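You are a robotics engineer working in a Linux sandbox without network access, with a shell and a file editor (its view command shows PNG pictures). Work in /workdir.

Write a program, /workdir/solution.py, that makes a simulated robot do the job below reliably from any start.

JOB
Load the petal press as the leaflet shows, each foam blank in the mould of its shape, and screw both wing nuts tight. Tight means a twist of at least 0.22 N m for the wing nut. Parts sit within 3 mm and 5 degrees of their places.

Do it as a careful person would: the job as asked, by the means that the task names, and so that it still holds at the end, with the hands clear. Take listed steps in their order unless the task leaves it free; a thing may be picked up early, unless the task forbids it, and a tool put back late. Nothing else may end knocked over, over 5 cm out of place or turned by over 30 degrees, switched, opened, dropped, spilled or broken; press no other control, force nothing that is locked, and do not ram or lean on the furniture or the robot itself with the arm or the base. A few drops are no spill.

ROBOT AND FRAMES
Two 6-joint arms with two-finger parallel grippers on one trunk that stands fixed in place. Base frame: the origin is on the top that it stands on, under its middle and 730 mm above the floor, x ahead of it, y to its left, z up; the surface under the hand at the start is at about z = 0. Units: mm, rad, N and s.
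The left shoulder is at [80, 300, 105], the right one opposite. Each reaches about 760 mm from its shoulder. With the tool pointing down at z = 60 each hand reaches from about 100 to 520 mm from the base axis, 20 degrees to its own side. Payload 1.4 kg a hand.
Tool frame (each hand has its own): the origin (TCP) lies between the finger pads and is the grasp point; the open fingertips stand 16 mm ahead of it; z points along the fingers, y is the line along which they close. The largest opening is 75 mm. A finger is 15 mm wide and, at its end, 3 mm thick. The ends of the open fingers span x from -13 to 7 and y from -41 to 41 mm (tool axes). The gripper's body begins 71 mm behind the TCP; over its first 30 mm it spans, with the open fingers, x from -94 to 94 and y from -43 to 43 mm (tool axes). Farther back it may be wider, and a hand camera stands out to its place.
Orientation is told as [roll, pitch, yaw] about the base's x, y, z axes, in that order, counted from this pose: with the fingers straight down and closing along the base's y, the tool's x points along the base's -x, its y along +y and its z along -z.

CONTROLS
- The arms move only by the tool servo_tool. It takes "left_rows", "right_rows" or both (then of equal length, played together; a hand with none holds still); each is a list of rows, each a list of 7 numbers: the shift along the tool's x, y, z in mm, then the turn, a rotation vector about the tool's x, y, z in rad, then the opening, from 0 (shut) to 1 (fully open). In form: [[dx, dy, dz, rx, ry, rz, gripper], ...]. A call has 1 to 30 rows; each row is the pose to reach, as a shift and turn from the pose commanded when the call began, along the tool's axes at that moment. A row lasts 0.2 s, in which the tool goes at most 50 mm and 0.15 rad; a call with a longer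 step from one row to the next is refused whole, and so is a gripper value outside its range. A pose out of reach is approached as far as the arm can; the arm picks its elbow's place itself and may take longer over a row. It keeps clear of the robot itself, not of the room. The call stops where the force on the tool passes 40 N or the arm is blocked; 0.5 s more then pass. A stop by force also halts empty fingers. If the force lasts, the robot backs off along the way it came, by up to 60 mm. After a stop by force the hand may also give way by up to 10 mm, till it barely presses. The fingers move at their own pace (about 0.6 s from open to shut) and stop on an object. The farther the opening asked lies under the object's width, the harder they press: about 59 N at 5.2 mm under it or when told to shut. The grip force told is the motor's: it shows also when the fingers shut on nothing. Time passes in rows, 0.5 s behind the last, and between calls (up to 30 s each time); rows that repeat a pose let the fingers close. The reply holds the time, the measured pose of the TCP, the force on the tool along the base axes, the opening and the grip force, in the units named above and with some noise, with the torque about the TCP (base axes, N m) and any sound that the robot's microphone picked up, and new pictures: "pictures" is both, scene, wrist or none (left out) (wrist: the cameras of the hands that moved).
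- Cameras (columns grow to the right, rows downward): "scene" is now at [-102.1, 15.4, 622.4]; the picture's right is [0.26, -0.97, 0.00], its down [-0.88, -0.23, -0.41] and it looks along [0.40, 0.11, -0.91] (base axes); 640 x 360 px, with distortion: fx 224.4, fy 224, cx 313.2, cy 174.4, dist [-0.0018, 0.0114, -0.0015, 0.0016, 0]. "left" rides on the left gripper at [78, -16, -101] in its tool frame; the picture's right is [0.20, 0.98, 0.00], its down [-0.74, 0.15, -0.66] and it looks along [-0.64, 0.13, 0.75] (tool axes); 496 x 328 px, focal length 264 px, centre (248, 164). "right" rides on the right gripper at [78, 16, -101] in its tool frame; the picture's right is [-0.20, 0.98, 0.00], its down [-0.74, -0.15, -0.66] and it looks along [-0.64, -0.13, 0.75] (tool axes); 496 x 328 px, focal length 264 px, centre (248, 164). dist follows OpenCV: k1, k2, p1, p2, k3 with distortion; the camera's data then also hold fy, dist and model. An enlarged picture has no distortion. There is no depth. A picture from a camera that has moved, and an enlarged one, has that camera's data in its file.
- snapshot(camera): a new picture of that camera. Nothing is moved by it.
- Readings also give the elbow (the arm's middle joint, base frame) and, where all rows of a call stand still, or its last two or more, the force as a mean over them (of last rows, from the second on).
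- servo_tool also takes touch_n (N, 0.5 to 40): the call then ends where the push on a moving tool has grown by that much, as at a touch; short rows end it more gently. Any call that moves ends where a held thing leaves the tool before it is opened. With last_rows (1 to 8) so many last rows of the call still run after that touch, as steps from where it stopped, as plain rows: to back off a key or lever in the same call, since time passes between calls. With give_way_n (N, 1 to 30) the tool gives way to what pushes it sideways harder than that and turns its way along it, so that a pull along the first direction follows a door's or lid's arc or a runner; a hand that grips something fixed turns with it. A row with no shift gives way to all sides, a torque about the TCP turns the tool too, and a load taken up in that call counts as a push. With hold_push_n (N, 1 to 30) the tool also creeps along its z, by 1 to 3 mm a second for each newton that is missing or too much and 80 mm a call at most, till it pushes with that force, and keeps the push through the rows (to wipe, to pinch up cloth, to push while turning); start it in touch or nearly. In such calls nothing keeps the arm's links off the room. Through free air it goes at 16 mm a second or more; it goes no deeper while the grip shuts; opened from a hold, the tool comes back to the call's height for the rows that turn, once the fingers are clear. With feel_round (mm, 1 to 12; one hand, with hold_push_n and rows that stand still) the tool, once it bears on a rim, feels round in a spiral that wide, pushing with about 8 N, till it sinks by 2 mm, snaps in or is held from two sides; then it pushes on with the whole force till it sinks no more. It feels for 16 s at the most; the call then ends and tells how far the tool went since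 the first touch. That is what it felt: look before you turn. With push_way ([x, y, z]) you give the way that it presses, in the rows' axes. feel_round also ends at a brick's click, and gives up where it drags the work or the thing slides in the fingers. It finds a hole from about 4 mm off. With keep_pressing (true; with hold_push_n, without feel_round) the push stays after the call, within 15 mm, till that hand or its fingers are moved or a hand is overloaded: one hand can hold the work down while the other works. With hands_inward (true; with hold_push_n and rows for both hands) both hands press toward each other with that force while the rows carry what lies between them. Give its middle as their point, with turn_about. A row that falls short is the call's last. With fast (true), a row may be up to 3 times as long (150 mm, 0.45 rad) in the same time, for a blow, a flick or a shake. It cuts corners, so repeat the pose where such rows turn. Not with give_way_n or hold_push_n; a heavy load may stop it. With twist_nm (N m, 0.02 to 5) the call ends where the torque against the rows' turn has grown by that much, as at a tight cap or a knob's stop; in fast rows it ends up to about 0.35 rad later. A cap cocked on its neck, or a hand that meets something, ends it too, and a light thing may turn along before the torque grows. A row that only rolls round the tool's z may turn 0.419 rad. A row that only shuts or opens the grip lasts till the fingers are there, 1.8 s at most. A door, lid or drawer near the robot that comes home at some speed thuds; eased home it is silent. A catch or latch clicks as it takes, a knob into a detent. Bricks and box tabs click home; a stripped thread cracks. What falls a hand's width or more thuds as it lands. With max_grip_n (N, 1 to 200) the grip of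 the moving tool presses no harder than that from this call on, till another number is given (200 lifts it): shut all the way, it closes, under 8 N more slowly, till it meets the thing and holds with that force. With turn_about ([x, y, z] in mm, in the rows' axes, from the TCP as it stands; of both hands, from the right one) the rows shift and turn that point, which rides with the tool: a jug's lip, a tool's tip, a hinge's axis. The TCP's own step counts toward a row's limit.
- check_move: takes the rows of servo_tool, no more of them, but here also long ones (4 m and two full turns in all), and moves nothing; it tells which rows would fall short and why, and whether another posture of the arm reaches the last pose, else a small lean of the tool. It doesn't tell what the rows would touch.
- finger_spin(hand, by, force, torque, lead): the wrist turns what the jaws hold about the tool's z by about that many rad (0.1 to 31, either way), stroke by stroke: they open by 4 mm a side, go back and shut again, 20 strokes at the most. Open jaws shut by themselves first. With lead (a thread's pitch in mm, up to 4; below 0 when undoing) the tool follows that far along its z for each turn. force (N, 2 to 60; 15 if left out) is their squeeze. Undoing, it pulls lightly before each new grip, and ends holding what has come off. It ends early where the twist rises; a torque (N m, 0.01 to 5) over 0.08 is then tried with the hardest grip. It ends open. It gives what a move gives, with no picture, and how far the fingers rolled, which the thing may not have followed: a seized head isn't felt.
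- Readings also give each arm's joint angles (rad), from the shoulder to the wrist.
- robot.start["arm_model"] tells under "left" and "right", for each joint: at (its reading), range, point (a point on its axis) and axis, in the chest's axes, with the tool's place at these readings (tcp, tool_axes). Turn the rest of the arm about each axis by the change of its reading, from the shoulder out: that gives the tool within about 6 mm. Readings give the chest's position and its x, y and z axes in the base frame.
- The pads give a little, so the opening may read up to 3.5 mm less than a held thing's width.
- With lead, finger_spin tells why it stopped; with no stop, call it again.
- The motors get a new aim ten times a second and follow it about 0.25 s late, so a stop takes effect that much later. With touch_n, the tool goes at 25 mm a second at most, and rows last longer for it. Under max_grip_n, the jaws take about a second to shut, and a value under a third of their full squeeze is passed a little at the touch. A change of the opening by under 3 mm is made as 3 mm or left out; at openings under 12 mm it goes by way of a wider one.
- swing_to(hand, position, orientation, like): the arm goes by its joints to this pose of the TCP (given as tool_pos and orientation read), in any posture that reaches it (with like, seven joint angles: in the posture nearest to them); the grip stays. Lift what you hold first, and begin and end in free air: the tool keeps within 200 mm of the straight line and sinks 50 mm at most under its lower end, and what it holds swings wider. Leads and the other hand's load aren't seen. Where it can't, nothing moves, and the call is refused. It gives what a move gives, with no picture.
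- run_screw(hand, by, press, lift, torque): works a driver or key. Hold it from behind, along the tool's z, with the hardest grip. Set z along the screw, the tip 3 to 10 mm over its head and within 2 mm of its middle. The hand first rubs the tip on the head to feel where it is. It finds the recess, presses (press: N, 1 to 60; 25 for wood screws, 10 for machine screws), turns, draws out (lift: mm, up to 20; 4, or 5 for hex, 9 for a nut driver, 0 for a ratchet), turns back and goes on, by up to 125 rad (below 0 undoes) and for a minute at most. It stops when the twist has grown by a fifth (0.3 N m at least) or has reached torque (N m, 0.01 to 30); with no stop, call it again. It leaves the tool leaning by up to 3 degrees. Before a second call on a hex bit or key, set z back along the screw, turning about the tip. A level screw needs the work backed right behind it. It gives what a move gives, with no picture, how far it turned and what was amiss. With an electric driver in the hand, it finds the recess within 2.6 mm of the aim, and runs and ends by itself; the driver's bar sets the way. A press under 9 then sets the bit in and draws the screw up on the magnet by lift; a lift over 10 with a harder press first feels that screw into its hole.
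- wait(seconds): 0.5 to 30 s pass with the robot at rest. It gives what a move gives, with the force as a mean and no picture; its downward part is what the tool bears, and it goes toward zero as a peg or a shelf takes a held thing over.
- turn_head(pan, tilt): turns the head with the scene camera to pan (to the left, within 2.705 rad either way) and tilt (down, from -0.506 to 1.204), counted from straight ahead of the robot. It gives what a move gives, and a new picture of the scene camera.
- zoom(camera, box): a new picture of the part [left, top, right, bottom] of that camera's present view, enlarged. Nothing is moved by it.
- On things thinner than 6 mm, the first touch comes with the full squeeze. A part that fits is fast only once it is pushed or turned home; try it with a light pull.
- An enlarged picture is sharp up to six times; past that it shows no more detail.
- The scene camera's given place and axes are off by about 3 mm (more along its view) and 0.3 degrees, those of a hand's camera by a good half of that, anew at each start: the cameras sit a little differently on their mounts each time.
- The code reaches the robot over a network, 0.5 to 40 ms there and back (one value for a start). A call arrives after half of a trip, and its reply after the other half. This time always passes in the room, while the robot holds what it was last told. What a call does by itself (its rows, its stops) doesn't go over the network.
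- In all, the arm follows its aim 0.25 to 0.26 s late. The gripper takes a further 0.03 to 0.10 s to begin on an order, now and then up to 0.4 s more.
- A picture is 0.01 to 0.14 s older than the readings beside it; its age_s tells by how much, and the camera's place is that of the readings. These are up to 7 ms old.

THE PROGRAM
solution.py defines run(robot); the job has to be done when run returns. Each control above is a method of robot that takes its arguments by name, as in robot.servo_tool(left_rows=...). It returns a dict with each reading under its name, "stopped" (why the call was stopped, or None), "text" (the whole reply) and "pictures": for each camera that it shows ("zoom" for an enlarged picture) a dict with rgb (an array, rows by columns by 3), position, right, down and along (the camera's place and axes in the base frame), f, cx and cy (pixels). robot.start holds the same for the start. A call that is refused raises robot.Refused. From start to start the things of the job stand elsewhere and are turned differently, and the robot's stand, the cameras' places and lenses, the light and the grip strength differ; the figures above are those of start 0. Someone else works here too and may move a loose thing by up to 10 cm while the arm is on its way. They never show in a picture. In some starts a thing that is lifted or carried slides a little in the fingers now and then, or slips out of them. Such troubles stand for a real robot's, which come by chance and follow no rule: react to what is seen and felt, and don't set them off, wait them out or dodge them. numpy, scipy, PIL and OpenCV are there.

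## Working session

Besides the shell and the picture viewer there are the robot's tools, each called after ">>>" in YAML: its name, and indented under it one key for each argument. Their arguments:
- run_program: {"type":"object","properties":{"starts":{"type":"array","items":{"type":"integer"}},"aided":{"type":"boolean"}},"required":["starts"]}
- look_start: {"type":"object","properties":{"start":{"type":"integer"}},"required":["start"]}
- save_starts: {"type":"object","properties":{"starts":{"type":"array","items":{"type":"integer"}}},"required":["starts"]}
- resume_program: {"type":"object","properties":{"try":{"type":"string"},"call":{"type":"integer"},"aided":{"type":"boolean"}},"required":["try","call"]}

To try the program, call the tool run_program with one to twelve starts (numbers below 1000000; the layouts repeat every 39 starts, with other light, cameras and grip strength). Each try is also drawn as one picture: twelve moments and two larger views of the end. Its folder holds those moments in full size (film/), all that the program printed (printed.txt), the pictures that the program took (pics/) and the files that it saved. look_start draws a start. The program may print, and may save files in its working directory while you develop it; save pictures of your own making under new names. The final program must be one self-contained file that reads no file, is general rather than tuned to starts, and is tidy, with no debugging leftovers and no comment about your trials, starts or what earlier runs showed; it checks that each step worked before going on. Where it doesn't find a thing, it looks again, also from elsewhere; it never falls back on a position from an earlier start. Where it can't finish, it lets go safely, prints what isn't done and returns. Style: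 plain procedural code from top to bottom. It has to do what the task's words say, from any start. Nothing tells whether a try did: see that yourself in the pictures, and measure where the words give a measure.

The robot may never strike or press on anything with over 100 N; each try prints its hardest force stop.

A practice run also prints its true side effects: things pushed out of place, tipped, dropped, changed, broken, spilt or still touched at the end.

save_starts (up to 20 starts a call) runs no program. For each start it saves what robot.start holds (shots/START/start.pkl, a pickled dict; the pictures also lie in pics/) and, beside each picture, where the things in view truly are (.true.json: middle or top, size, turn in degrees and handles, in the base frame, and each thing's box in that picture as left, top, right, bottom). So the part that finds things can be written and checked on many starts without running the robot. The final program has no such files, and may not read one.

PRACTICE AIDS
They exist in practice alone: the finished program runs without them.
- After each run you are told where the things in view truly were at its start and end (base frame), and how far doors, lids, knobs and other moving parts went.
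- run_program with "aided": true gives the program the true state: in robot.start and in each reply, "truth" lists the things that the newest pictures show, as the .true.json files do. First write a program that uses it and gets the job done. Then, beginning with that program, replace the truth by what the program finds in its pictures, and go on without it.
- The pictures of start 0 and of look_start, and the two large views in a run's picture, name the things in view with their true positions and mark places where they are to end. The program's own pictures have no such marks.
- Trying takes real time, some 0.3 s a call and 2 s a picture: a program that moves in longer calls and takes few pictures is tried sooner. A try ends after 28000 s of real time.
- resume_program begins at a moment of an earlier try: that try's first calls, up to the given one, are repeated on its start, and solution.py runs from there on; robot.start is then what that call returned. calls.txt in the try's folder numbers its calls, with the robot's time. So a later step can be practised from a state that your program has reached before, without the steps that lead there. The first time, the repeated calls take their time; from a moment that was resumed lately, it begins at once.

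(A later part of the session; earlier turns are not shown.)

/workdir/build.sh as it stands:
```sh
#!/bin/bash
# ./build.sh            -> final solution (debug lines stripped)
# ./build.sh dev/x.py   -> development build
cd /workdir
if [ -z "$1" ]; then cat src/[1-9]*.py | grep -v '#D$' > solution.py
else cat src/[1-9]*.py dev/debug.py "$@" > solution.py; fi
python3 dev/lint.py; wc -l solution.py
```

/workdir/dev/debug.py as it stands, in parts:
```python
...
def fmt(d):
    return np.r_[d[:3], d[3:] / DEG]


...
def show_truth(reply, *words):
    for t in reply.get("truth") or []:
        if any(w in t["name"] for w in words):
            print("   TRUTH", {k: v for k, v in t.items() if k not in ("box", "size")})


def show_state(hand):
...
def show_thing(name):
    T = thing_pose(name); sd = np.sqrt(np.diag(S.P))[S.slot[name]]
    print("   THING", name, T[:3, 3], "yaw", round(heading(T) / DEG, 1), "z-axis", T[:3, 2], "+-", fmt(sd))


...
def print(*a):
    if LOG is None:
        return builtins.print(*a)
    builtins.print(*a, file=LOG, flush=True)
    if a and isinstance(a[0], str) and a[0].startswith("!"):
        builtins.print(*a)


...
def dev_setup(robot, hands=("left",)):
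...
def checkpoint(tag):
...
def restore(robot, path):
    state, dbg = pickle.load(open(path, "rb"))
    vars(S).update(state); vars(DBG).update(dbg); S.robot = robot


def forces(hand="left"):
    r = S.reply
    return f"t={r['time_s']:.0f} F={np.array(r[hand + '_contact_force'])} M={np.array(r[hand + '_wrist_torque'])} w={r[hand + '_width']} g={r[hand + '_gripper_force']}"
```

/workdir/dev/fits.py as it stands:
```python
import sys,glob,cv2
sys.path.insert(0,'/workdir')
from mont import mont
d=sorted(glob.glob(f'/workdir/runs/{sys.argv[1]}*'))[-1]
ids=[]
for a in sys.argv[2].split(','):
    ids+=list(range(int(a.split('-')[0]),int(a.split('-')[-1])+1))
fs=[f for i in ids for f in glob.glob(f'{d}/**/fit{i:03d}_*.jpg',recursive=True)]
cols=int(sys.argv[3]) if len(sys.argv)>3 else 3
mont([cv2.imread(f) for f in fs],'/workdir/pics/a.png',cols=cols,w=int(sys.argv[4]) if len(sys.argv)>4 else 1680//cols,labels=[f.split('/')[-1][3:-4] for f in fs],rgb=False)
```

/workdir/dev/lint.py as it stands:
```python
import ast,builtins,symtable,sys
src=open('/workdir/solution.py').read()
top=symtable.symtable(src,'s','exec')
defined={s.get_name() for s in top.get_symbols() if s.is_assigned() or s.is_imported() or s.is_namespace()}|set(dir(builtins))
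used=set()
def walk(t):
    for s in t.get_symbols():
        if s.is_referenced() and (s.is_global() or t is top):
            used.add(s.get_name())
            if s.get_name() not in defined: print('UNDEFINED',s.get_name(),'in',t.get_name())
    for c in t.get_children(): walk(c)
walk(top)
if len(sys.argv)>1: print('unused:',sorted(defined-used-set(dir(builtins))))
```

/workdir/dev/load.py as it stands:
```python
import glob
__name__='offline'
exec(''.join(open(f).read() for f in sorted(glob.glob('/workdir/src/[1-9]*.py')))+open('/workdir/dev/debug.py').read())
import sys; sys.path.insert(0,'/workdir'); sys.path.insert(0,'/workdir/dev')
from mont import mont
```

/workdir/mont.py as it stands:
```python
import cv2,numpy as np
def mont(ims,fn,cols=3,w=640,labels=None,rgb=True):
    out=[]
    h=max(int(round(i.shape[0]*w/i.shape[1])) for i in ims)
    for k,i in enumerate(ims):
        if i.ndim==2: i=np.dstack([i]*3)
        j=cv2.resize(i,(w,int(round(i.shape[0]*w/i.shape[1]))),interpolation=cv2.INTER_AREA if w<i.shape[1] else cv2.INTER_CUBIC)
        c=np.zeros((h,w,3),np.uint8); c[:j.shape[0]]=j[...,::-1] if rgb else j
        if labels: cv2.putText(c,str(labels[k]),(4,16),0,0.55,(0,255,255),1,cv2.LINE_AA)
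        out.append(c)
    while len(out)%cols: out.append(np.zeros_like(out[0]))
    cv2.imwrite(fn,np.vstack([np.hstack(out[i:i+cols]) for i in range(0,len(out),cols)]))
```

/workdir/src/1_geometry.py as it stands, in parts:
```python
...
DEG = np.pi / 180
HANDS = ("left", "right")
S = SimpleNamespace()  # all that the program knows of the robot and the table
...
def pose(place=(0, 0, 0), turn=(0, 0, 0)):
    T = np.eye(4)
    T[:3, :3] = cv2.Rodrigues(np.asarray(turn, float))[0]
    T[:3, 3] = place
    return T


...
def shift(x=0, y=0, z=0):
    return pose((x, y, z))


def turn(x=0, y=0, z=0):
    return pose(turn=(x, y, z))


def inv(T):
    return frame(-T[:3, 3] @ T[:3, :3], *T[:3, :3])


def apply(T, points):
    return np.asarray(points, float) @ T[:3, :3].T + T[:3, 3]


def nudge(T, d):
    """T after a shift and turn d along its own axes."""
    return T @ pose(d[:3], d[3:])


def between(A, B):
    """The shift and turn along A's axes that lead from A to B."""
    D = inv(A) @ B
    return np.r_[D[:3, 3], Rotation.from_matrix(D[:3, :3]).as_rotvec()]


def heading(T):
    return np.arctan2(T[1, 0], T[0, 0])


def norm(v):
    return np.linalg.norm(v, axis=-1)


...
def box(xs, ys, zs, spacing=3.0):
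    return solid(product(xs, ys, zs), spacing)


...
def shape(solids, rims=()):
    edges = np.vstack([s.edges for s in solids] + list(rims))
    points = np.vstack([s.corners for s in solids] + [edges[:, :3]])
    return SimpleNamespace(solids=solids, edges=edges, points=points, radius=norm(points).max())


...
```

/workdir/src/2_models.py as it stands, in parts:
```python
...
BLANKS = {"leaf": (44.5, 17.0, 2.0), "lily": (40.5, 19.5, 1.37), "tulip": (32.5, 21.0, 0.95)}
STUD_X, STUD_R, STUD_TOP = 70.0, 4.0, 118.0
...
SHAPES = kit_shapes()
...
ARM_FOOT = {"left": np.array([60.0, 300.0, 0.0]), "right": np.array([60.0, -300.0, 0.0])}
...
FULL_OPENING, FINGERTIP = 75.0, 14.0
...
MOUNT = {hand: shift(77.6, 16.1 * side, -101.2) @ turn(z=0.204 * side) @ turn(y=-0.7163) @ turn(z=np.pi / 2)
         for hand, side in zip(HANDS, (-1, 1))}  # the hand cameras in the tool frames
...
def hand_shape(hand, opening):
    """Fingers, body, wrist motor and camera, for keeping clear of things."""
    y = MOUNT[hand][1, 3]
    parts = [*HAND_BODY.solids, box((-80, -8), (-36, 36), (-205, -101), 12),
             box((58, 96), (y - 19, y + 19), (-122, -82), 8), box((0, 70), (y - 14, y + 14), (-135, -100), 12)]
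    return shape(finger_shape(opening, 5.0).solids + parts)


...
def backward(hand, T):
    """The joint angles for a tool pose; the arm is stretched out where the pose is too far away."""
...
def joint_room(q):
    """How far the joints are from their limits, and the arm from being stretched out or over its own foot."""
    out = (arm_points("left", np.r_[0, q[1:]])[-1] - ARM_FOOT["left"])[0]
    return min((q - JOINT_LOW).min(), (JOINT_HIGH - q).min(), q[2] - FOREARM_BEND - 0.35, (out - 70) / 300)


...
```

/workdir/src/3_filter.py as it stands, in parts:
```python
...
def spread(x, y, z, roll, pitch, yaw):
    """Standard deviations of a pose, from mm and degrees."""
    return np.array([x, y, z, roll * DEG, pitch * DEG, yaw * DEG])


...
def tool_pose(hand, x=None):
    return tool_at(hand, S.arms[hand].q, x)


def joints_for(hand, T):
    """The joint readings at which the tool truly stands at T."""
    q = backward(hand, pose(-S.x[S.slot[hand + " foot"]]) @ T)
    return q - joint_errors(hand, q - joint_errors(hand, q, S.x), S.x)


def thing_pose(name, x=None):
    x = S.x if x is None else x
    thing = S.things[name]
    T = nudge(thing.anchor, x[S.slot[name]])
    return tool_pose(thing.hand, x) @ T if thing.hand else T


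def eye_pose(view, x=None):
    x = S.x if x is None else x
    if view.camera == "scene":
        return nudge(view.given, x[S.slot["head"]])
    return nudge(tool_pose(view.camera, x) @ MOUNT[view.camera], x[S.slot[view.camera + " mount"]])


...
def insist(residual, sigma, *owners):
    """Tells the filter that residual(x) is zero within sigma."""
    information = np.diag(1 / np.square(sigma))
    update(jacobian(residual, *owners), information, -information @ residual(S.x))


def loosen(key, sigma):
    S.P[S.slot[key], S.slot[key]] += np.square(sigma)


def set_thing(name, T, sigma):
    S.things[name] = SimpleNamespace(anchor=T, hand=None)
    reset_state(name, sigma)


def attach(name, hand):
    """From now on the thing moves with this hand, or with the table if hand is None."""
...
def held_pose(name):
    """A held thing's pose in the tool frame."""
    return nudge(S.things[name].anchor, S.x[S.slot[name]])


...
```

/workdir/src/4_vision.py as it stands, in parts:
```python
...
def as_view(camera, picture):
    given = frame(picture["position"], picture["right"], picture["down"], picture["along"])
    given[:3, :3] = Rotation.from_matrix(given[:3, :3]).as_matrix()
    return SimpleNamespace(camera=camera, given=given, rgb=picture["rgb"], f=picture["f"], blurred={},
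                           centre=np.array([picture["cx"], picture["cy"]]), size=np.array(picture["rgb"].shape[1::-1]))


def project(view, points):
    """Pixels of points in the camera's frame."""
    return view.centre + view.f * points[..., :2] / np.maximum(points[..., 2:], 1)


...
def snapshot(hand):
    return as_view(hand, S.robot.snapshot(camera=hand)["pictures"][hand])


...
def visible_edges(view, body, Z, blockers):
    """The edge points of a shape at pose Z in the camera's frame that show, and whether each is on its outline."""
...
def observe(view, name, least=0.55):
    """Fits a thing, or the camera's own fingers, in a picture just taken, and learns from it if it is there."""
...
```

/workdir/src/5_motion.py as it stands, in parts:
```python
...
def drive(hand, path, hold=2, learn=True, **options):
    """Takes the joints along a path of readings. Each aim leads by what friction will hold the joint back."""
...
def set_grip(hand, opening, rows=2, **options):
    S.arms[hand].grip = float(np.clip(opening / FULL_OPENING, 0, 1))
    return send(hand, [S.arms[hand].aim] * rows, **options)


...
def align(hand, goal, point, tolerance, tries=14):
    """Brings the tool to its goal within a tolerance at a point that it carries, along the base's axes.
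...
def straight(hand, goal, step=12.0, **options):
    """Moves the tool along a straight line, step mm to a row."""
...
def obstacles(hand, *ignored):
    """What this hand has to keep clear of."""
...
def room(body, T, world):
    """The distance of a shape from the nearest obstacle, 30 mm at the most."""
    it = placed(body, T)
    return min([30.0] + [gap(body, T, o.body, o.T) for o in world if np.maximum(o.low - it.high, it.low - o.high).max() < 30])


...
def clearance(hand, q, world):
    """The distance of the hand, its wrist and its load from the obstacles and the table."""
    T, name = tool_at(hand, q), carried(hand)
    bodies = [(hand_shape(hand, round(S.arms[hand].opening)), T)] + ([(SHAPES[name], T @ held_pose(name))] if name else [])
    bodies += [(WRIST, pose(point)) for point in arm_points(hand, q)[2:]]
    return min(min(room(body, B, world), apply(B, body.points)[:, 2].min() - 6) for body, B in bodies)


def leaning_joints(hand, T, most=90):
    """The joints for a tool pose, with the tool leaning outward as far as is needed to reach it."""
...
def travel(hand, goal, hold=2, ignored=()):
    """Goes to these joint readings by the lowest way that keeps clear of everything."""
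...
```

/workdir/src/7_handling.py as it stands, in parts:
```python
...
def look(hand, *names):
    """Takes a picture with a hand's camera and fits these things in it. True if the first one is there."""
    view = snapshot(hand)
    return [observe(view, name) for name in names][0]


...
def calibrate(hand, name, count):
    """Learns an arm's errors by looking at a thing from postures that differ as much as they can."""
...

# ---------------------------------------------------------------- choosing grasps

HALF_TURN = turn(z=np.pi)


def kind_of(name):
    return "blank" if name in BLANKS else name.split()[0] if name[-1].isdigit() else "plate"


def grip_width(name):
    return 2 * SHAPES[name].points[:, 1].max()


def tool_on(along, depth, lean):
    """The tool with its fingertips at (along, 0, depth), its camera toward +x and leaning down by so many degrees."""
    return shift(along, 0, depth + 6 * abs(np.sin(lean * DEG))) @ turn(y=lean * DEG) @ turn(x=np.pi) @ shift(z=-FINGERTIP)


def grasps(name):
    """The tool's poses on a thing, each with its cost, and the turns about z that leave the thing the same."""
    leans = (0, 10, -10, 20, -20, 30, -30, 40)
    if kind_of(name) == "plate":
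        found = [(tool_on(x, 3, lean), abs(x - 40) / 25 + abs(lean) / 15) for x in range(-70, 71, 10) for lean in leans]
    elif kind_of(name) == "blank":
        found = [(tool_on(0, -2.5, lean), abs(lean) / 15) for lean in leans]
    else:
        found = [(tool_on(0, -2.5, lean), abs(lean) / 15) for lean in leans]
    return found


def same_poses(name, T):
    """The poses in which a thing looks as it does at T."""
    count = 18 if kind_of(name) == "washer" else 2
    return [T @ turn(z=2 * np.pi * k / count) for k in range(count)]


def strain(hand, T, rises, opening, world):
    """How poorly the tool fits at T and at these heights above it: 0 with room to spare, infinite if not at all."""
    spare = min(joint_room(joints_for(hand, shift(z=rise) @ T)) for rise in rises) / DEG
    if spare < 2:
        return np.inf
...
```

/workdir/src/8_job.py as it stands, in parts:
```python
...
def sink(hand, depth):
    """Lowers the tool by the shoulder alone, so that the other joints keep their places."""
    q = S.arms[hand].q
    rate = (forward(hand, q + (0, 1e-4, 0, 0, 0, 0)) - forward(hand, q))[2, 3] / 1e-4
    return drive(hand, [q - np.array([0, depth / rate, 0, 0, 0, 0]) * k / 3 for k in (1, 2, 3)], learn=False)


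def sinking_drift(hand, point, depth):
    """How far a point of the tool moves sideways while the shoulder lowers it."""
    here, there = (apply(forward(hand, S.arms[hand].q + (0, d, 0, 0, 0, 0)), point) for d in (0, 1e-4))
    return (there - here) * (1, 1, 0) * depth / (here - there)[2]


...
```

View /workdir/runs/018_start6/pics/004_scene.png

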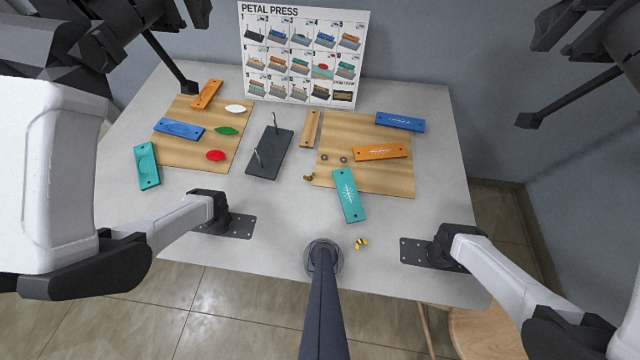

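```bash
cd /workdir && python3 - <<'E'
import re
s=open('src/7_handling.py').read()
head=s[:s.index('# ---------------------------------------------------------------- choosing grasps')]
body='''# ---------------------------------------------------------------- choosing grasps

def kind_of(name):
    return "blank" if name in BLANKS else name.split()[0] if name[-1].isdigit() else "plate"


def grip_width(name):
    return 2 * SHAPES[name].points[:, 1].max()


def tool_on(along, depth, lean):
    """The tool with its fingertips at (along, 0, depth), its camera toward +x and leaning down by so many degrees."""
    return shift(along, 0, depth + 6 * abs(np.sin(lean * DEG))) @ turn(y=lean * DEG) @ turn(x=np.pi) @ shift(z=-FINGERTIP)


def grasps(name, leans=(0, 10, -10, 20, -20, 30, -30, 40)):
    """The tool's poses on a thing, all closing across its y, each with its cost."""
    if kind_of(name) == "plate":
        return [(tool_on(x, 3, lean), abs(x - 40) / 25 + abs(lean) / 15) for x in range(-70, 71, 10) for lean in leans]
    if kind_of(name) == "nut":
        return [(shift(z=15.5) @ turn(y=lean * DEG) @ turn(x=np.pi) @ shift(z=5.5 - FINGERTIP), abs(lean % 90 - 45) / -15 + 3)
                for lean in leans]
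    return [(tool_on(0, -2.5, lean), abs(lean) / 15) for lean in leans]


def same_poses(name, T):
    """The poses in which a thing looks as it does at T."""
    count = 18 if kind_of(name) == "washer" else 2
    return [T @ turn(z=2 * np.pi * k / count) for k in range(count)]


def resting_pose(name):
    """The pose at which a thing is gripped. A nut that has rolled onto a wing is gripped as if it lay level."""
    T = thing_pose(name)
    if kind_of(name) == "nut" and T[2, 2] < 0.5:
        return T @ turn(z=np.arctan(T[2, 1] / T[2, 0]))
    return T


def strain(hand, poses, opening, world):
    """How poorly the tool fits at these poses: 0 with room to spare, infinite if not at all."""
    spare = np.inf
    for T in poses:
        spare = min(spare, joint_room(joints_for(hand, T)) / DEG)
        if spare < 2:
            return np.inf
    body = hand_shape(hand, opening)
    clear = min(min(room(body, T, world), apply(T, body.points)[:, 2].min() + 6) for T in poses)
    return np.inf if clear < 3 else 10 * np.exp(-(spare - 2) / 2.5) + 10 * np.exp(-(clear - 3) / 3)


def easiest(hand, name, T, grasp, rises, world):
    """The least strain of a grasp on a thing at T and at these heights above, and the same pose that gives it."""
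    opening = round(min(grip_width(name) + 14, FULL_OPENING))
    return min(((strain(hand, [shift(z=rise) @ same @ grasp for rise in rises], opening, world), same)
                for same in same_poses(name, T)), key=lambda option: option[0])


def ways_to_put(name, seats, rises, choices, hands=HANDS):
    """The hands and grasps with which a thing can be put at one of these poses, cheapest first."""
    found = []
    for hand in hands:
        world = obstacles(hand, name, "leaflet")
        for (grasp, cost), (seat, price) in product(choices, seats):
            effort, same = easiest(hand, name, seat, grasp, rises, world)
            found.append(SimpleNamespace(hand=hand, grasp=grasp, seat=same, cost=cost + price + effort))
    return sorted([way for way in found if np.isfinite(way.cost)], key=lambda way: way.cost)


def best_way(name, T, ways):
    """The cheapest of these ways that can also take the thing from T, with the whole cost."""
    best, worlds, efforts = (np.inf, None), {hand: obstacles(hand, name, "leaflet") for hand in HANDS}, {}
    for way in ways:
        if way.cost >= best[0]:
            break
        key = way.hand, way.grasp.tobytes()
        if key not in efforts:
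            efforts[key] = easiest(way.hand, name, T, way.grasp, (0, 30), worlds[way.hand])[0]
        best = min(best, (way.cost + efforts[key], way), key=lambda option: option[0])
    return best


# ---------------------------------------------------------------- taking and putting

GRIP_FORCE = {"plate": 200, "blank": 4, "washer": 15, "nut": 30}
ROUGHLY = spread(1.5, 1.5, 1.2, 2, 2, 2)


def turn_anchor(name, D):
    """Renames a thing's axes by a turn D that leaves its shape the same."""
    F = np.eye(len(S.x))
    F[np.ix_(S.slot[name], S.slot[name])] = block_diag(D[:3, :3].T, D[:3, :3].T)
    S.things[name].anchor = S.things[name].anchor @ D
    S.x, S.P = F @ S.x, F @ S.P @ F.T


def drawn_back(T, distance):
    """A tool pose raised by so much, partly along the tool's own axis."""
    return shift(z=distance / 2) @ T @ shift(z=-distance / 2)


def hover(hand, T, height):
    """Goes above a tool pose, drawn back a little so that the camera has the spot well in view."""
    for back, rise in product((25, 0), (height, height / 2)):
        q = leaning_joints(hand, shift(z=rise) @ T @ shift(x=back), 25)
        if q is not None and clearance(hand, q, obstacles(hand, "leaflet")) > 12:
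            return travel(hand, q)
    return travel(hand, leaning_joints(hand, shift(z=30) @ T))


def take(hand, name, grasp):
    """Measures a thing where it lies, grips it and lifts it. False if it isn't there or doesn't come along."""
    arm, width = S.arms[hand], grip_width(name)
    T = resting_pose(name)
    turn_anchor(name, inv(T) @ easiest(hand, name, T, grasp, (0, 30), obstacles(hand, name, "leaflet"))[1])
    arm.grip = min(width + 16, FULL_OPENING) / FULL_OPENING
    hover(hand, resting_pose(name) @ grasp, 70)
    if not look(hand, name):
        return False
    straight(hand, shift(z=26) @ resting_pose(name) @ grasp, 25)
    if not look(hand, name):
        return False
    straight(hand, resting_pose(name) @ grasp, 9)
    align(hand, resting_pose(name) @ grasp, (0, 0, FINGERTIP), ROUGHLY, 6)
    set_grip(hand, 0, 3, max_grip_n=GRIP_FORCE[kind_of(name)])
    print(f"   gripped {name}: {arm.opening:.1f} of {width:.1f}, {S.reply[hand + '_gripper_force']} N")  #D
    attach(name, hand)
    loosen(name, spread(1, 3, 1, 2, 2, 3))
    insist(lambda x: nudge(S.things[name].anchor, x[S.slot[name]])[1, [3, 0, 2]], (0.4, 1 * DEG, 1.5 * DEG), name)
    straight(hand, shift(z=30) @ tool_pose(hand), 10)
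    return abs(arm.opening - width) < 6 and look(hand, name)


def release(hand, name, sigma, margin=12):
    """Opens the fingers; the thing may shift by sigma as it comes to rest."""
    set_grip(hand, grip_width(name) + margin, 3, max_grip_n=200)
    attach(name, None)
    loosen(name, sigma)


'''
open('src/7_handling.py','w').write(head+body)
E
cat > dev/e7.py <<'E'


def run(robot):
    dev_setup(robot)
    calibrate("left", "base", 4)
    show_state("left")
    name = "nut 1"
    show_thing(name)
    t = time.process_time()
    spots = [(x, y) for x in (130, 170) for y in (-60, -20, 20, 60)]
    ways = []
    for sign in (1, -1):
        seats = [(pose((x, y, 8.5 * np.sin(24 * DEG)), (0, 0, a * DEG)) @ turn(y=-sign * 24 * DEG), 0) for x, y in spots for a in range(0, 360, 20)]
        ways += ways_to_put(name, seats, (0, 30), grasps(name, sign * np.array([55, 60, 65])), ("left",))
    ways.sort(key=lambda w: w.cost)
    cost, way = best_way(name, resting_pose(name), ways)
    print("ways", len(ways), time.process_time() - t, cost, way)
    hand = "left"
    print("take", take(hand, name, way.grasp))
    print("held", fmt(between(inv(way.grasp), held_pose(name))))
    goal = way.seat @ inv(held_pose(name))
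    travel(hand, joints_for(hand, shift(z=30) @ goal))
    look(hand, name)
    straight(hand, goal, 8)
    align(hand, goal, (0, 0, 8), ROUGHLY * (3, 3, 1, 1, 1, 3), 4)
    print(forces())
    look(hand, name)
    release(hand, name, spread(1, 1, 1, 1, 1, 1))
    T = thing_pose(name)
    set_thing(name, pose((T[0, 3], T[1, 3], 0), (0, 0, heading(T))), spread(3, 3, 1, 0.5, 0.5, 10))
    look(hand, name)
    straight(hand, shift(z=40) @ tool_pose(hand), 15)
    look(hand, name)
    show_truth(S.reply, "nut")
    show_thing(name)
    grasp = grasps(name, [0])[0][0]
    print("take", take(hand, name, grasp))
    print("held", fmt(between(inv(grasp), held_pose(name))))
    checkpoint("upright")
E
./build.sh dev/e7.py; grep -o '"name": "press base", "centre": [^]]*], "size": [^]]*], "yaw": [-0-9.]*' shots/7/pics/*scene.true.json
```

```text
1233 solution.py
"name": "press base", "centre": [400.0, 187.0, 59.0], "size": [200.0, 100.0, 118.0], "yaw": 106.0
```

>>> run_program:
  starts: [7]
  aided: true

```text
start 7: the program ran to its end; ended at 86 s after 66 calls; force stops 0; side effects: press nut0 is still touched; picture: runs/019_start7/film.png
truly, at the start (base frame, mm): press base middle [400.0, 187.0, 59.0], turned 106.0 degrees; petal mould middle [362.0, 647.0, 12.0], turned -120.0 degrees; leaf blank middle [375.0, 385.0, 16.0], turned -90.0 degrees; mould cover middle [491.0, -184.0, 12.0], turned -79.0 degrees; petal mould middle [539.0, 504.0, 12.0], turned -178.0 degrees; lily blank middle [480.0, 385.0, 16.0], turned -90.0 degrees; mould cover middle [370.0, -142.0, 12.0], turned 83.0 degrees; petal mould middle [208.0, 518.0, 12.0], turned 59.0 degrees; tulip blank middle [270.0, 385.0, 16.0], turned -90.0 degrees; mould cover middle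 [232.0, -146.0, 12.0], turned 33.0 degrees; clamp bar middle [440.0, 5.0, 13.0], turned 0.0 degrees; washer middle [315.0, 35.0, 15.0], turned 90.0 degrees; washer middle [315.0, -27.0, 15.0], turned 90.0 degrees; wing nut middle [160.0, 34.0, 9.0], turned -135.0 degrees; wing nut middle [232.0, -44.0, 15.0], turned -36.0 degrees; parts board middle [375.0, 485.0, 7.0], turned -90.0 degrees
truly, at the end (base frame, mm): press base middle [400.0, 187.0, 59.0], turned 106.0 degrees; mould cover middle [494.0, -187.0, 12.0], turned -79.0 degrees; petal mould middle [539.0, 504.0, 12.0], turned -178.0 degrees; mould cover middle [373.0, -145.0, 12.0], turned 83.0 degrees; petal mould middle [208.0, 518.0, 12.0], turned 59.0 degrees; tulip blank middle [270.0, 385.0, 16.0], turned -90.0 degrees; mould cover middle [235.0, -149.0, 12.0], turned 33.0 degrees; clamp bar middle [443.0, 2.0, 13.0], turned 0.0 degrees; washer middle [318.0, 32.0, 15.0], turned 90.0 degrees; washer middle [318.0, -30.0, 15.0], turned 90.0 degrees; wing nut middle [133.0, 21.0, 38.0], turned -58.0 degrees; wing nut middle [233.0, -45.0, 14.0], turned -36.0 degrees; parts board middle [378.0, -99.0, 7.0], turned -90.0 degrees
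```

```bash
cd /workdir && sed -n 18,200p runs/019*/log.txt | cut -c1-200; python3 dev/fits.py 019 22-30 3
```

```text
   travel left h=0 margin=5 ends 30 30
   fit#16 left fingers: q=0.83 n=146 chi=0.2 d=[-0.47  0.56 -0.29 -0.   -0.04 -0.02]
   fit#17 left base: q=0.79 n=436 chi=4.3 d=[ 18.77   5.6  -10.37   3.83  -3.24   1.78]
   travel left h=0 margin=5 ends 30 30
   fit#18 left fingers: q=0.76 n=146 chi=0.1 d=[-0.05 -0.01  0.04  0.06 -0.02 -0.01]
   fit#19 left base: q=0.81 n=415 chi=0.6 d=[-0.04 -0.25 -0.93  0.2  -0.11  0.12]
   travel left h=0 margin=5 ends 30 30
   fit#20 left base: q=0.78 n=375 chi=0.7 d=[ 0.23 -0.78 -0.29 -0.08 -0.19 -0.05]
   travel left h=0 margin=3 ends 30 30
   fit#21 left base: q=0.83 n=395 chi=0.9 d=[-0.6  -0.79  1.38 -0.11  0.11  0.07]
   left zeros [ 0.21 -0.52 -0.22 -4.32 -0.94  1.89] +- [0.33 0.34 0.69 0.71 0.19 0.35]
   left sag [ 0.   -0.08  0.03 -0.   -0.03 -0.01] +- [0.01 0.17 0.28 0.14 0.1  0.09]
   foot [-18.61  -0.2    0.47] +- [1.31 1.83 3.28]
   left mount [-0.51 -0.6  -0.09  0.01  0.03  0.05] +- [0.46 0.39 0.48 0.12 0.16 0.13]
   head [-2.6  -1.37 -3.   -0.15 -0.06 -0.17] +- [1.57 1.83 0.77 0.13 0.11 0.1 ]
   THING nut 1 [168.19  25.46   8.78] yaw 99.2 z-axis [-0.7   0.72 -0.05] +- [1.83 0.88 0.81 0.68 1.17 1.66]
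ways 270 1.124927897000001 4.725608057391499 namespace(hand='left', grasp=array([[ 0.42, -0.  ,  0.91, -7.7 ],
       [ 0.  , -1.  , -0.  ,  0.  ],
       [ 0.91,  0.  , -0.42, 19.09],
       [ 0.  ,  0.  ,  0.  ,  1.  ]]), seat=array([[ -0.7 ,   0.64,  -0.31, 130.  ],
       [ -0.59,  -0.77,  -0.26,  20.  ],
       [ -0.41,   0.  ,   0.91,   3.46],
       [  0.  ,   0.  ,   0.  ,   1.  ]]), cost=np.float64(1.779949183250276))
   travel left h=0 margin=5 ends 30 30
   fit#22 left nut 1: q=0.72 n=147 chi=0.6 d=[ 0.21  0.28 -1.11 -0.05 -0.44 -0.37]
   fit#23 left nut 1: q=0.70 n=147 chi=0.5 d=[ 0.33 -0.04 -0.89 -0.01 -0.49 -0.18]
   align 5 [-0.74  1.62  1.47  0.89  0.41 -0.04]
   gripped nut 1: 38.4 of 39.4, 26.9 N
   fit#24 left nut 1: q=0.73 n=132 chi=24.0 d=[-0.61  0.04 -2.88  1.5  -2.01 -6.69]
take True
held [ 0.35  0.1   2.89  2.51 -2.   -3.64]
   travel left h=330 margin=-6 ends 23 24
   fit#25 left nut 1: q=0.82 n=132 chi=4.7 d=[ 1.23 -0.37 -2.67 -1.49  0.1  -3.71]
   align 3 [-0.01 -0.84  1.62  0.34 -0.4  -0.57]
t=70 F=[0.8 0.8 1.7] M=[ 0.02 -0.04 -0.01] w=38.4 g=26.8
   fit#26 left nut 1: q=0.70 n=133 chi=0.3 d=[ 0.2   0.03 -0.41 -0.19  0.02 -0.23]
   fit#27 left nut 1: q=0.79 n=148 chi=0.6 d=[-0.96 -1.4   0.32 -0.05 -0.13 -4.99]
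   fit#28 left nut 1: q=0.85 n=149 chi=0.5 d=[-0.28  0.23  0.15 -0.01 -0.   -0.18]
   TRUTH {'name': 'wing nut', 'centre': [134.0, 18.0, 11.0], 'yaw': -59.0, 'tilt': 0, 'foot_top_z': [0.0, 22.0]}
   TRUTH {'name': 'wing nut', 'centre': [233.0, -45.0, 14.0], 'yaw': -36.0, 'tilt': 90, 'foot_top_z': [-1.0, 29.0]}
   THING nut 1 [130.69  20.16   0.22] yaw -147.3 z-axis [0. 0. 1.] +- [1.07 1.54 0.93 0.48 0.43 0.53]
   travel left h=0 margin=3 ends 28 19
   fit#29 left nut 1: q=0.82 n=147 chi=2.5 d=[-0.65  2.34  0.04  0.14  0.07 -0.1 ]
   fit#30 left nut 1: q=0.78 n=147 chi=1.0 d=[-0.18  0.62 -0.63 -0.    0.06 -0.1 ]
   align 3 [ 0.22  0.13  0.43 -0.53  0.03 -0.04]
   gripped nut 1: 38.5 of 39.4, 27.0 N
   fit#31 left nut 1: q=0.82 n=129 chi=0.6 d=[ 0.15 -0.02 -0.94  0.02  0.45 -0.27]
take True
held [ 0.36 -0.02 -1.3  -0.17  0.74 -0.26]
CHECKPOINT upright time 86.5
```

View /workdir/pics/a.png

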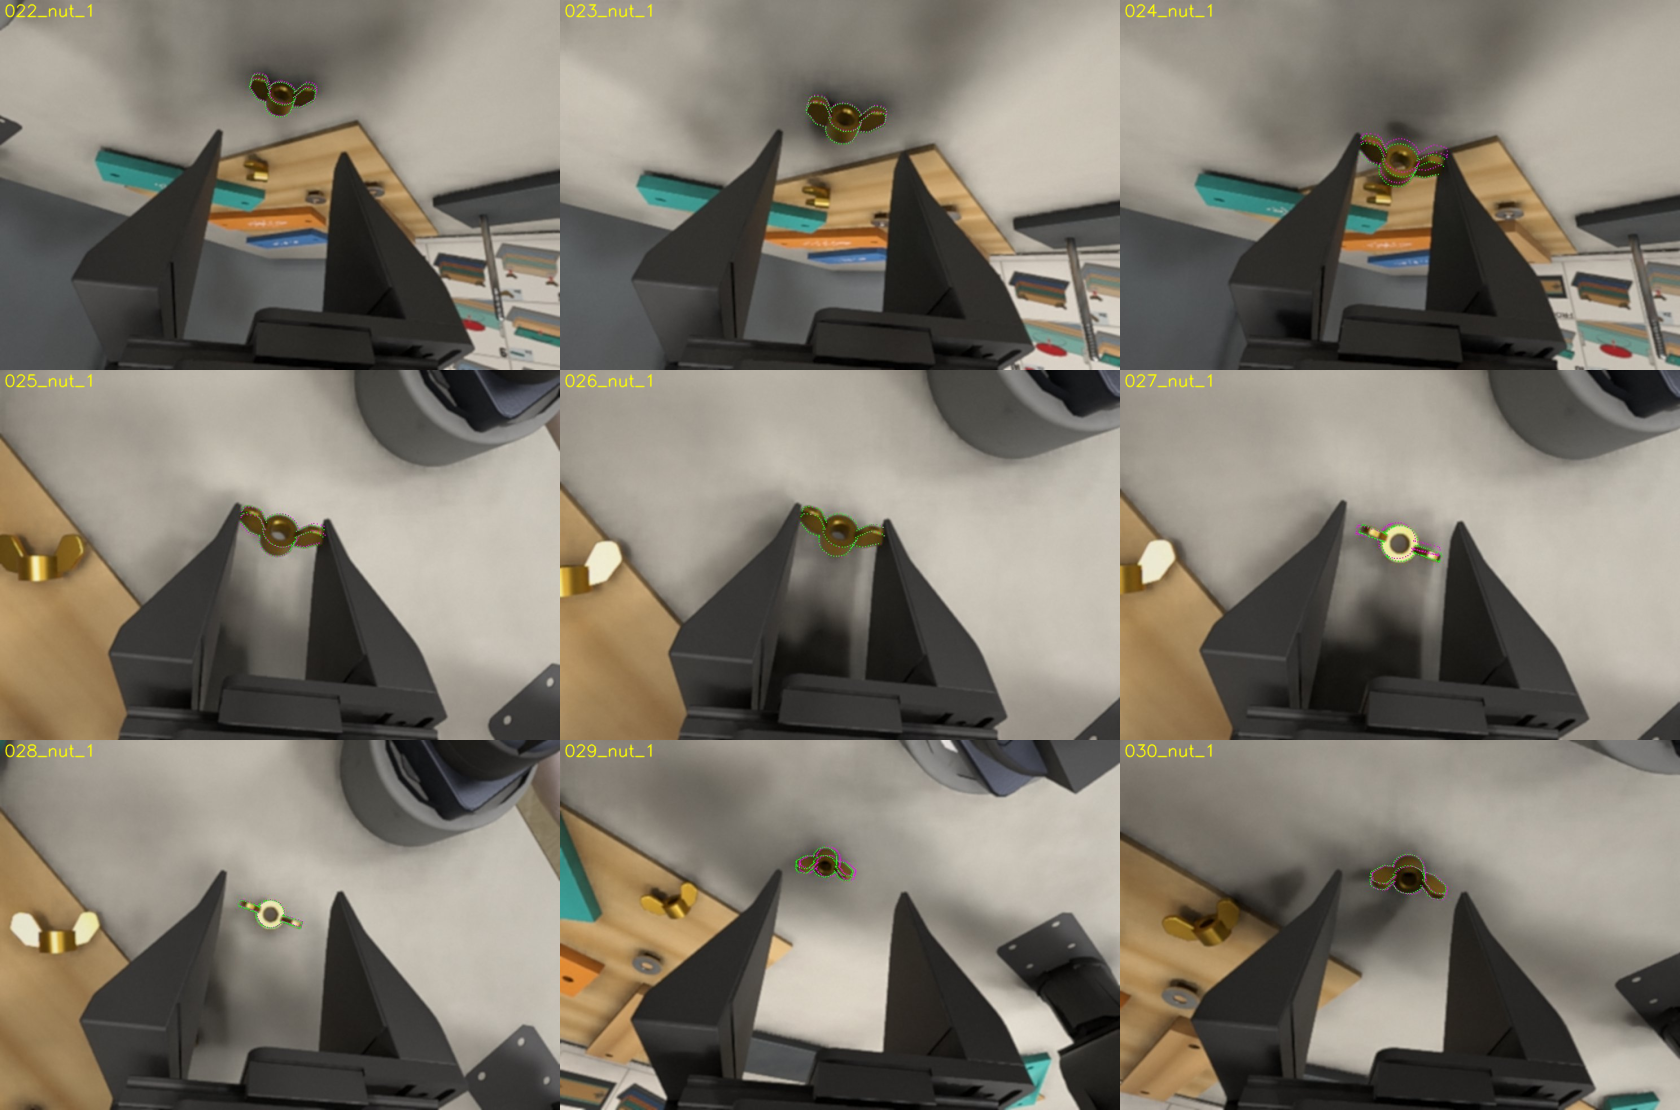

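View /workdir/runs/019_start7/film.png

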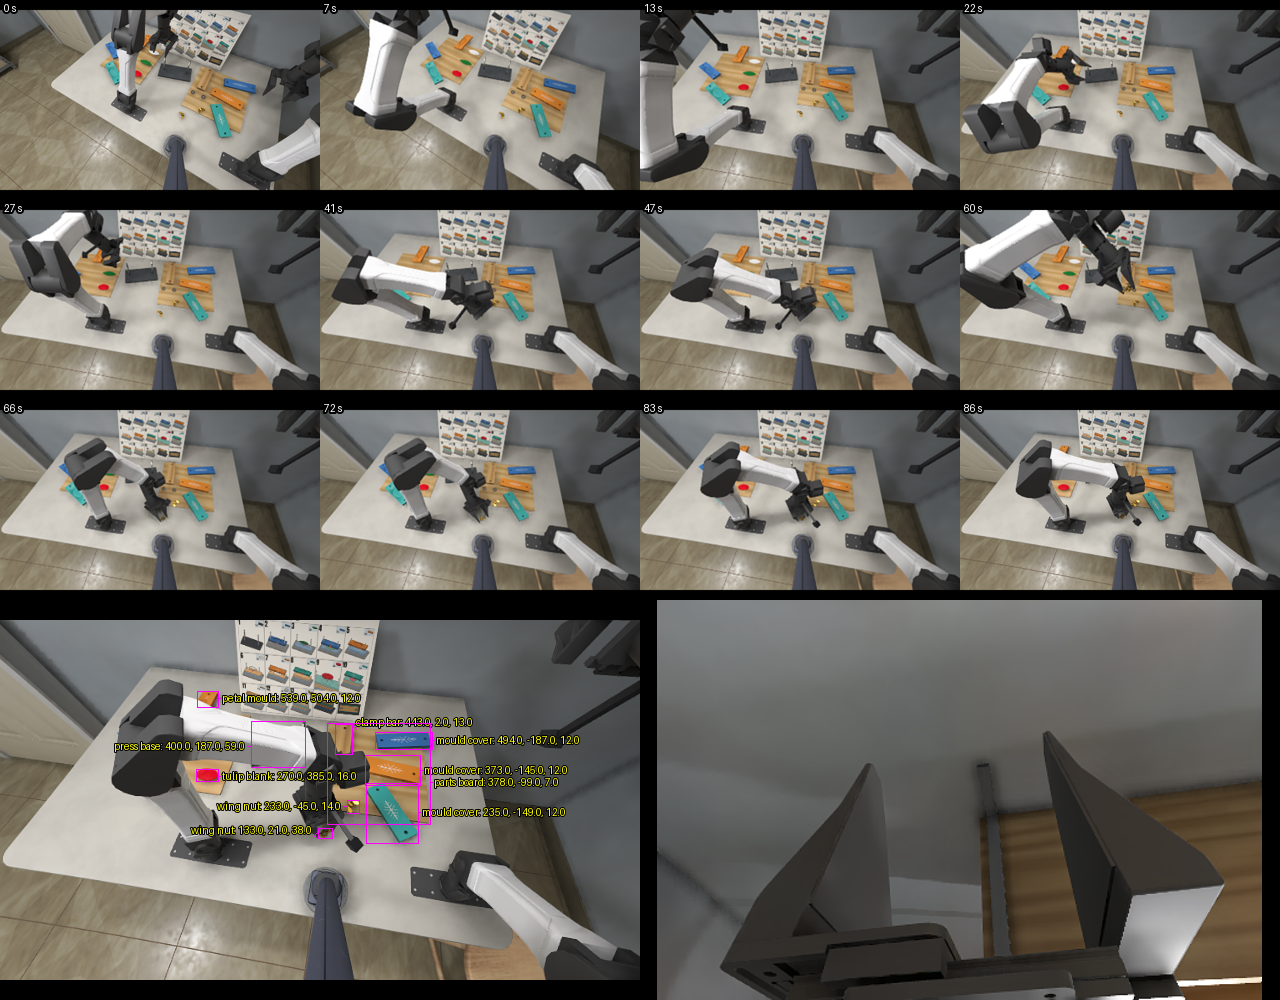

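```bash
cd /workdir && sed -n 18,70p runs/019*/calls.txt | tr '\n' ';'; ls runs/019*/film runs/019*/pics | tr '\n' ' '
```

```text
18 13.4 s zoom;19 17.6 s servo_tool;20 17.6 s snapshot;21 22.3 s servo_tool;22 22.3 s snapshot;23 27.3 s servo_tool;24 28.8 s servo_tool;25 28.8 s snapshot;26 33.7 s servo_tool;27 35.6 s servo_tool;28 35.6 s snapshot;29 41.1 s servo_tool;30 41.1 s snapshot;31 42.9 s servo_tool;32 42.9 s snapshot;33 44.9 s servo_tool;34 46.0 s servo_tool;35 47.1 s servo_tool;36 48.2 s servo_tool;37 49.3 s servo_tool;38 50.4 s servo_tool;39 51.5 s servo_tool;40 53.4 s servo_tool;41 54.9 s servo_tool;42 54.9 s snapshot;43 60.2 s servo_tool;44 63.9 s servo_tool;45 63.9 s snapshot;46 65.9 s servo_tool;47 67.0 s servo_tool;48 68.1 s servo_tool;49 69.2 s servo_tool;50 70.3 s servo_tool;51 70.3 s snapshot;52 71.9 s servo_tool;53 72.0 s snapshot;54 73.7 s servo_tool;55 73.7 s snapshot;56 76.2 s servo_tool;57 76.2 s snapshot;58 78.0 s servo_tool;59 78.0 s snapshot;60 79.7 s servo_tool;61 80.8 s servo_tool;62 82.0 s servo_tool;63 83.1 s servo_tool;64 85.0 s servo_tool;65 86.5 s servo_tool;66 86.5 s snapshot;runs/019_start7/film: 00_0s.png 01_7s.png 02_13s.png 03_22s.png 04_27s.png 05_41s.png 06_47s.png 07_60s.png 08_66s.png 09_72s.png 10_83s.png 11_86s.png  runs/019_start7/pics: 000_left.json 000_left.png 000_right.json 000_right.png 000_scene.json 000_scene.png 004_scene.json 004_scene.png 005_zoom.json 005_zoom.png 006_zoom.json 006_zoom.png 007_zoom.json 007_zoom.png 008_zoom.json 008_zoom.png 009_zoom.json 009_zoom.png 010_zoom.json 010_zoom.png 011_zoom.json 011_zoom.png 012_zoom.json 012_zoom.png 013_zoom.json 013_zoom.png 014_zoom.json 014_zoom.png 015_zoom.json 015_zoom.png 016_zoom.json 016_zoom.png 017_zoom.json 017_zoom.png 018_zoom.json 018_zoom.png 019_zoom.json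 019_zoom.png 022_left.json 022_left.png 025_left.json 025_left.png 029_left.json 029_left.png 033_left.json 033_left.png 036_left.json 036_left.png 038_left.json 038_left.png 050_left.json 050_left.png 054_left.json 054_left.png 061_left.json 061_left.png 064_left.json 064_left.png 066_left.json 066_left.png 068_left.json 068_left.png 071_left.json 071_left.png 079_left.json 079_left.png 
```

```bash
cd /workdir && cat > /tmp/t.py <<'E'
exec(open('/workdir/dev/load.py').read())
import json
from PIL import Image
restore(None,'/workdir/runs/019_start7/upright.pkl')
ims=[]
board=shape([box((-155,155),(-160,160),(0,6),6)])
for n in ('036','038','050','054','061','066'):
    f=f'/workdir/runs/019_start7/pics/{n}_left.json'
    j=json.load(open(f)); j['rgb']=np.array(Image.open(f[:-4]+'png').convert('RGB'))
    v=as_view('left',j); S.arms['left'].q=backward('left',v.given@inv(MOUNT['left']))
    im=cv2.resize(v.rgb,None,fx=2,fy=2,interpolation=cv2.INTER_CUBIC)
    for c,col in (((375,-95),(255,0,255)),((378,-99),(0,255,0))):
        Z=inv(eye_pose(v))@pose((*c,0),(0,0,-90*DEG)); E,_=visible_edges(v,board,Z,[])
        for u,w in project(v,apply(Z,E[:,:3]))*2: im[int(w)-1:int(w)+1,int(u)-1:int(u)+1]=col
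    ims.append(im)
mont(ims,'/workdir/pics/a.png',cols=3,w=620)
E
python3 /tmp/t.py
```

```text
(no output)
```

View /workdir/pics/a.png

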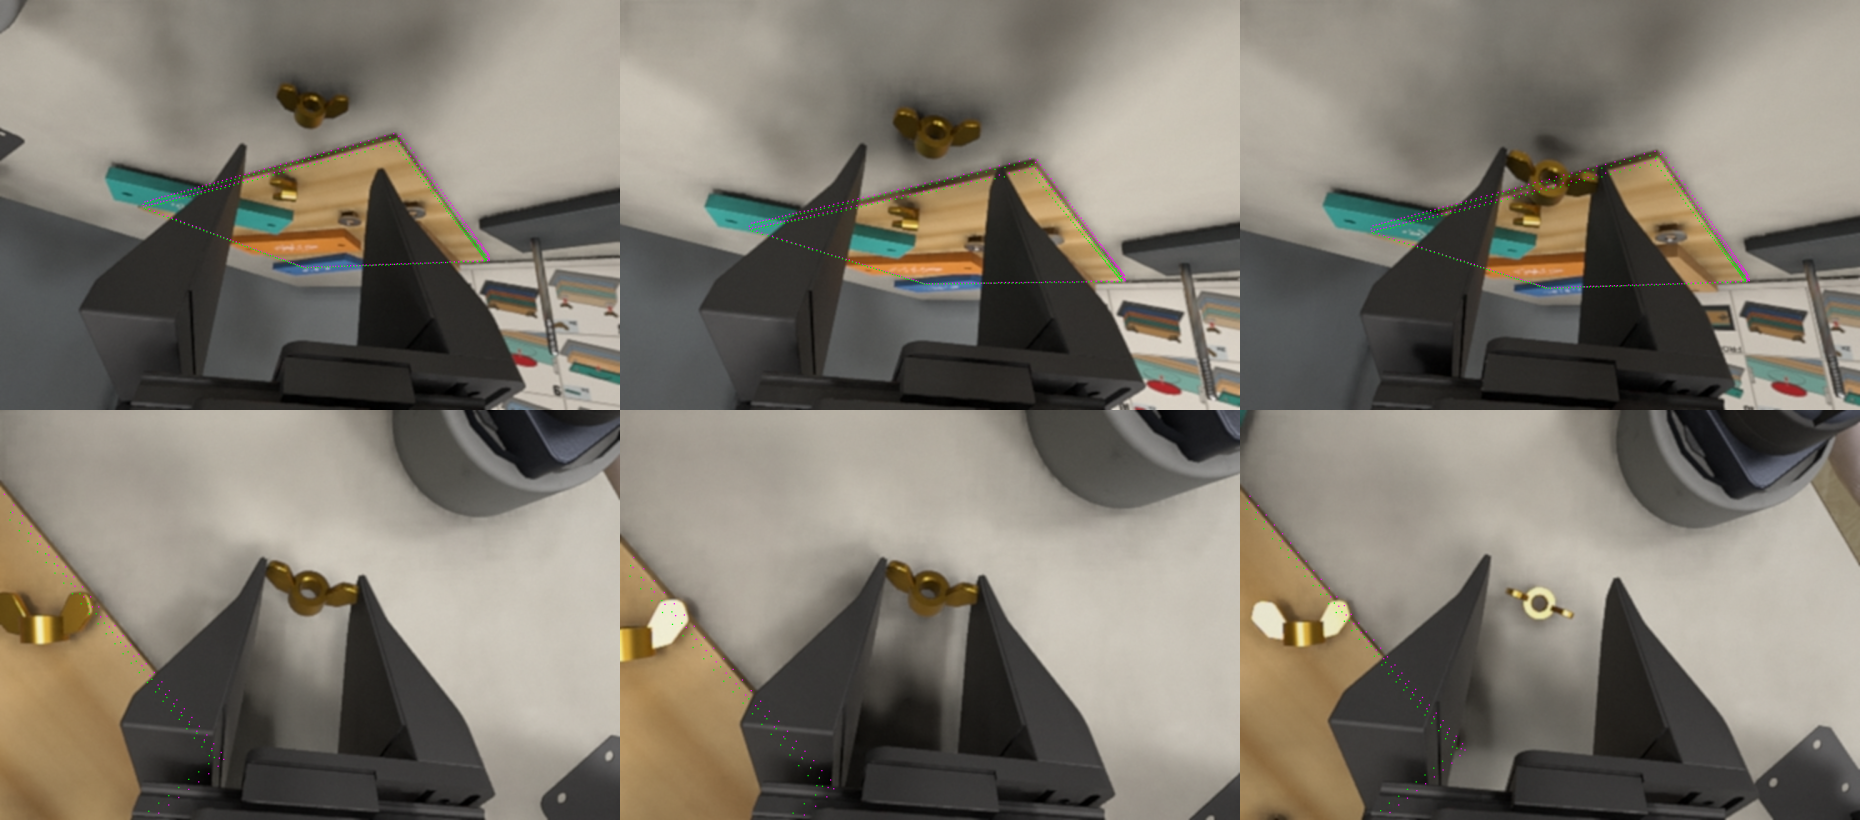

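```bash
cd /workdir && cat > dev/e8.py <<'E'


def peek(hand, *names):
    r = S.robot.snapshot(camera=hand)
    view = as_view(hand, r["pictures"][hand])
    for n in names: observe(view, n)
    for t in r.get("truth") or []:
        if t["name"] in ("press base",) or t["name"] == "wing nut" and t["centre"][2] > 40:
            print("   TRUTH", t["name"], t["centre"], t["yaw"], t["tilt"], t["foot_top_z"])
    D = inv(thing_pose("base")) @ thing_pose("nut 1")
    print("   EST nut on base", D[:3, 3], "axis", D[:3, 2] / DEG, "yaw", round(heading(thing_pose("nut 1")) / DEG + 90), "tool z", round(tool_pose(hand)[2, 3], 1), forces())


def arc(hand, centre, angle, sinking=0, **options):
    T = tool_pose(hand); n = int(np.ceil(abs(angle) / 0.13))
    return drive(hand, [joints_for(hand, pose(centre) @ shift(z=-sinking * (k + 1) / n) @ turn(z=angle * (k + 1) / n) @ pose(-centre) @ T) for k in range(n)], learn=False, **options)


def run(robot):
    restore(robot, "/workdir/runs/019_start7/upright.pkl")
    hand, name = "left", "nut 1"
    stud = min((-STUD_X, STUD_X), key=lambda x: norm(apply(thing_pose("base"), (x, 0, 0)) - ARM_FOOT[hand]))
    for a in range(0, 360, 10):
        place = shift(stud) @ turn(z=a * DEG)
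        q = joints_for(hand, shift(z=STUD_TOP + 6) @ thing_pose("base") @ place @ inv(held_pose(name)))
        if abs(q[5] + 60 * DEG) < 5.5 * DEG: break
    print("q", q / DEG)
    def goal(height):
        return shift(z=height) @ thing_pose("base") @ place @ inv(held_pose(name))
    travel(hand, leaning_joints(hand, goal(STUD_TOP + 20)))
    peek(hand, "base", name)
    straight(hand, goal(STUD_TOP + 5))
    for _ in range(2):
        point = held_pose(name)[:3, 3]
        align(hand, pose(-sinking_drift(hand, point, 5)) @ goal(STUD_TOP + 5), point, spread(0.5, 0.5, 2.5, 1.5, 1.5, 10))
        peek(hand, "base", name)
    checkpoint("above")
    sink(hand, 8)
    peek(hand, "base", name)
    sink(hand, 3)
    peek(hand, "base", name)
    for k in range(3):
        print("TURN")
        arc(hand, apply(thing_pose("base"), (stud, 0, 0)), -45 * DEG, 1)
        print("q", S.arms[hand].q / DEG)
        peek(hand, "base", name)
    checkpoint("turned")
    print("PULL")
    straight(hand, shift(z=8) @ tool_pose(hand), 3, learn=False)
    peek(hand, "base", name)
E
./build.sh dev/e8.py
```

```text
1244 solution.py
```

>>> resume_program:
  try: "019_start7"
  call: 66
  aided: true

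```text
start 7: the program ran to its end; ended at 136 s after 45 calls; force stops 0; side effects: press nut0 is still touched; picture: runs/020_start7/film.png
truly, at the start (base frame, mm): press base middle [400.0, 187.0, 59.0], turned 106.0 degrees; petal mould middle [362.0, 647.0, 12.0], turned -120.0 degrees; leaf blank middle [375.0, 385.0, 16.0], turned -90.0 degrees; mould cover middle [491.0, -184.0, 12.0], turned -79.0 degrees; petal mould middle [539.0, 504.0, 12.0], turned -178.0 degrees; lily blank middle [480.0, 385.0, 16.0], turned -90.0 degrees; mould cover middle [370.0, -142.0, 12.0], turned 83.0 degrees; petal mould middle [208.0, 518.0, 12.0], turned 59.0 degrees; tulip blank middle [270.0, 385.0, 16.0], turned -90.0 degrees; mould cover middle [232.0, -146.0, 12.0], turned 33.0 degrees; clamp bar middle [440.0, 5.0, 13.0], turned 0.0 degrees; washer middle [315.0, 35.0, 15.0], turned 90.0 degrees; washer middle [315.0, -27.0, 15.0], turned 90.0 degrees; wing nut middle [160.0, 34.0, 9.0], turned -135.0 degrees; wing nut middle [232.0, -44.0, 15.0], turned -36.0 degrees; parts board middle [375.0, 485.0, 7.0], turned -90.0 degrees
truly, at the end (base frame, mm): press base middle [400.0, 187.0, 59.0], turned 106.0 degrees; petal mould middle [362.0, 647.0, 12.0], turned -120.0 degrees; leaf blank middle [375.0, 385.0, 16.0], turned -90.0 degrees; mould cover middle [494.0, -187.0, 12.0], turned -79.0 degrees; petal mould middle [539.0, 504.0, 12.0], turned -178.0 degrees; lily blank middle [480.0, 385.0, 16.0], turned -90.0 degrees; mould cover middle [373.0, -145.0, 12.0], turned 83.0 degrees; petal mould middle [208.0, 518.0, 12.0], turned 59.0 degrees; tulip blank middle [270.0, 385.0, 16.0], turned -90.0 degrees; mould cover middle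 [235.0, -149.0, 12.0], turned 33.0 degrees; clamp bar middle [443.0, 2.0, 13.0], turned 0.0 degrees; washer middle [318.0, 32.0, 15.0], turned 90.0 degrees; washer middle [318.0, -30.0, 15.0], turned 90.0 degrees; wing nut middle [394.0, 236.0, 128.0], turned -175.0 degrees; wing nut middle [233.0, -45.0, 14.0], turned -36.0 degrees; leaflet middle [648.0, 159.0, 133.0], turned -89.0 degrees
```

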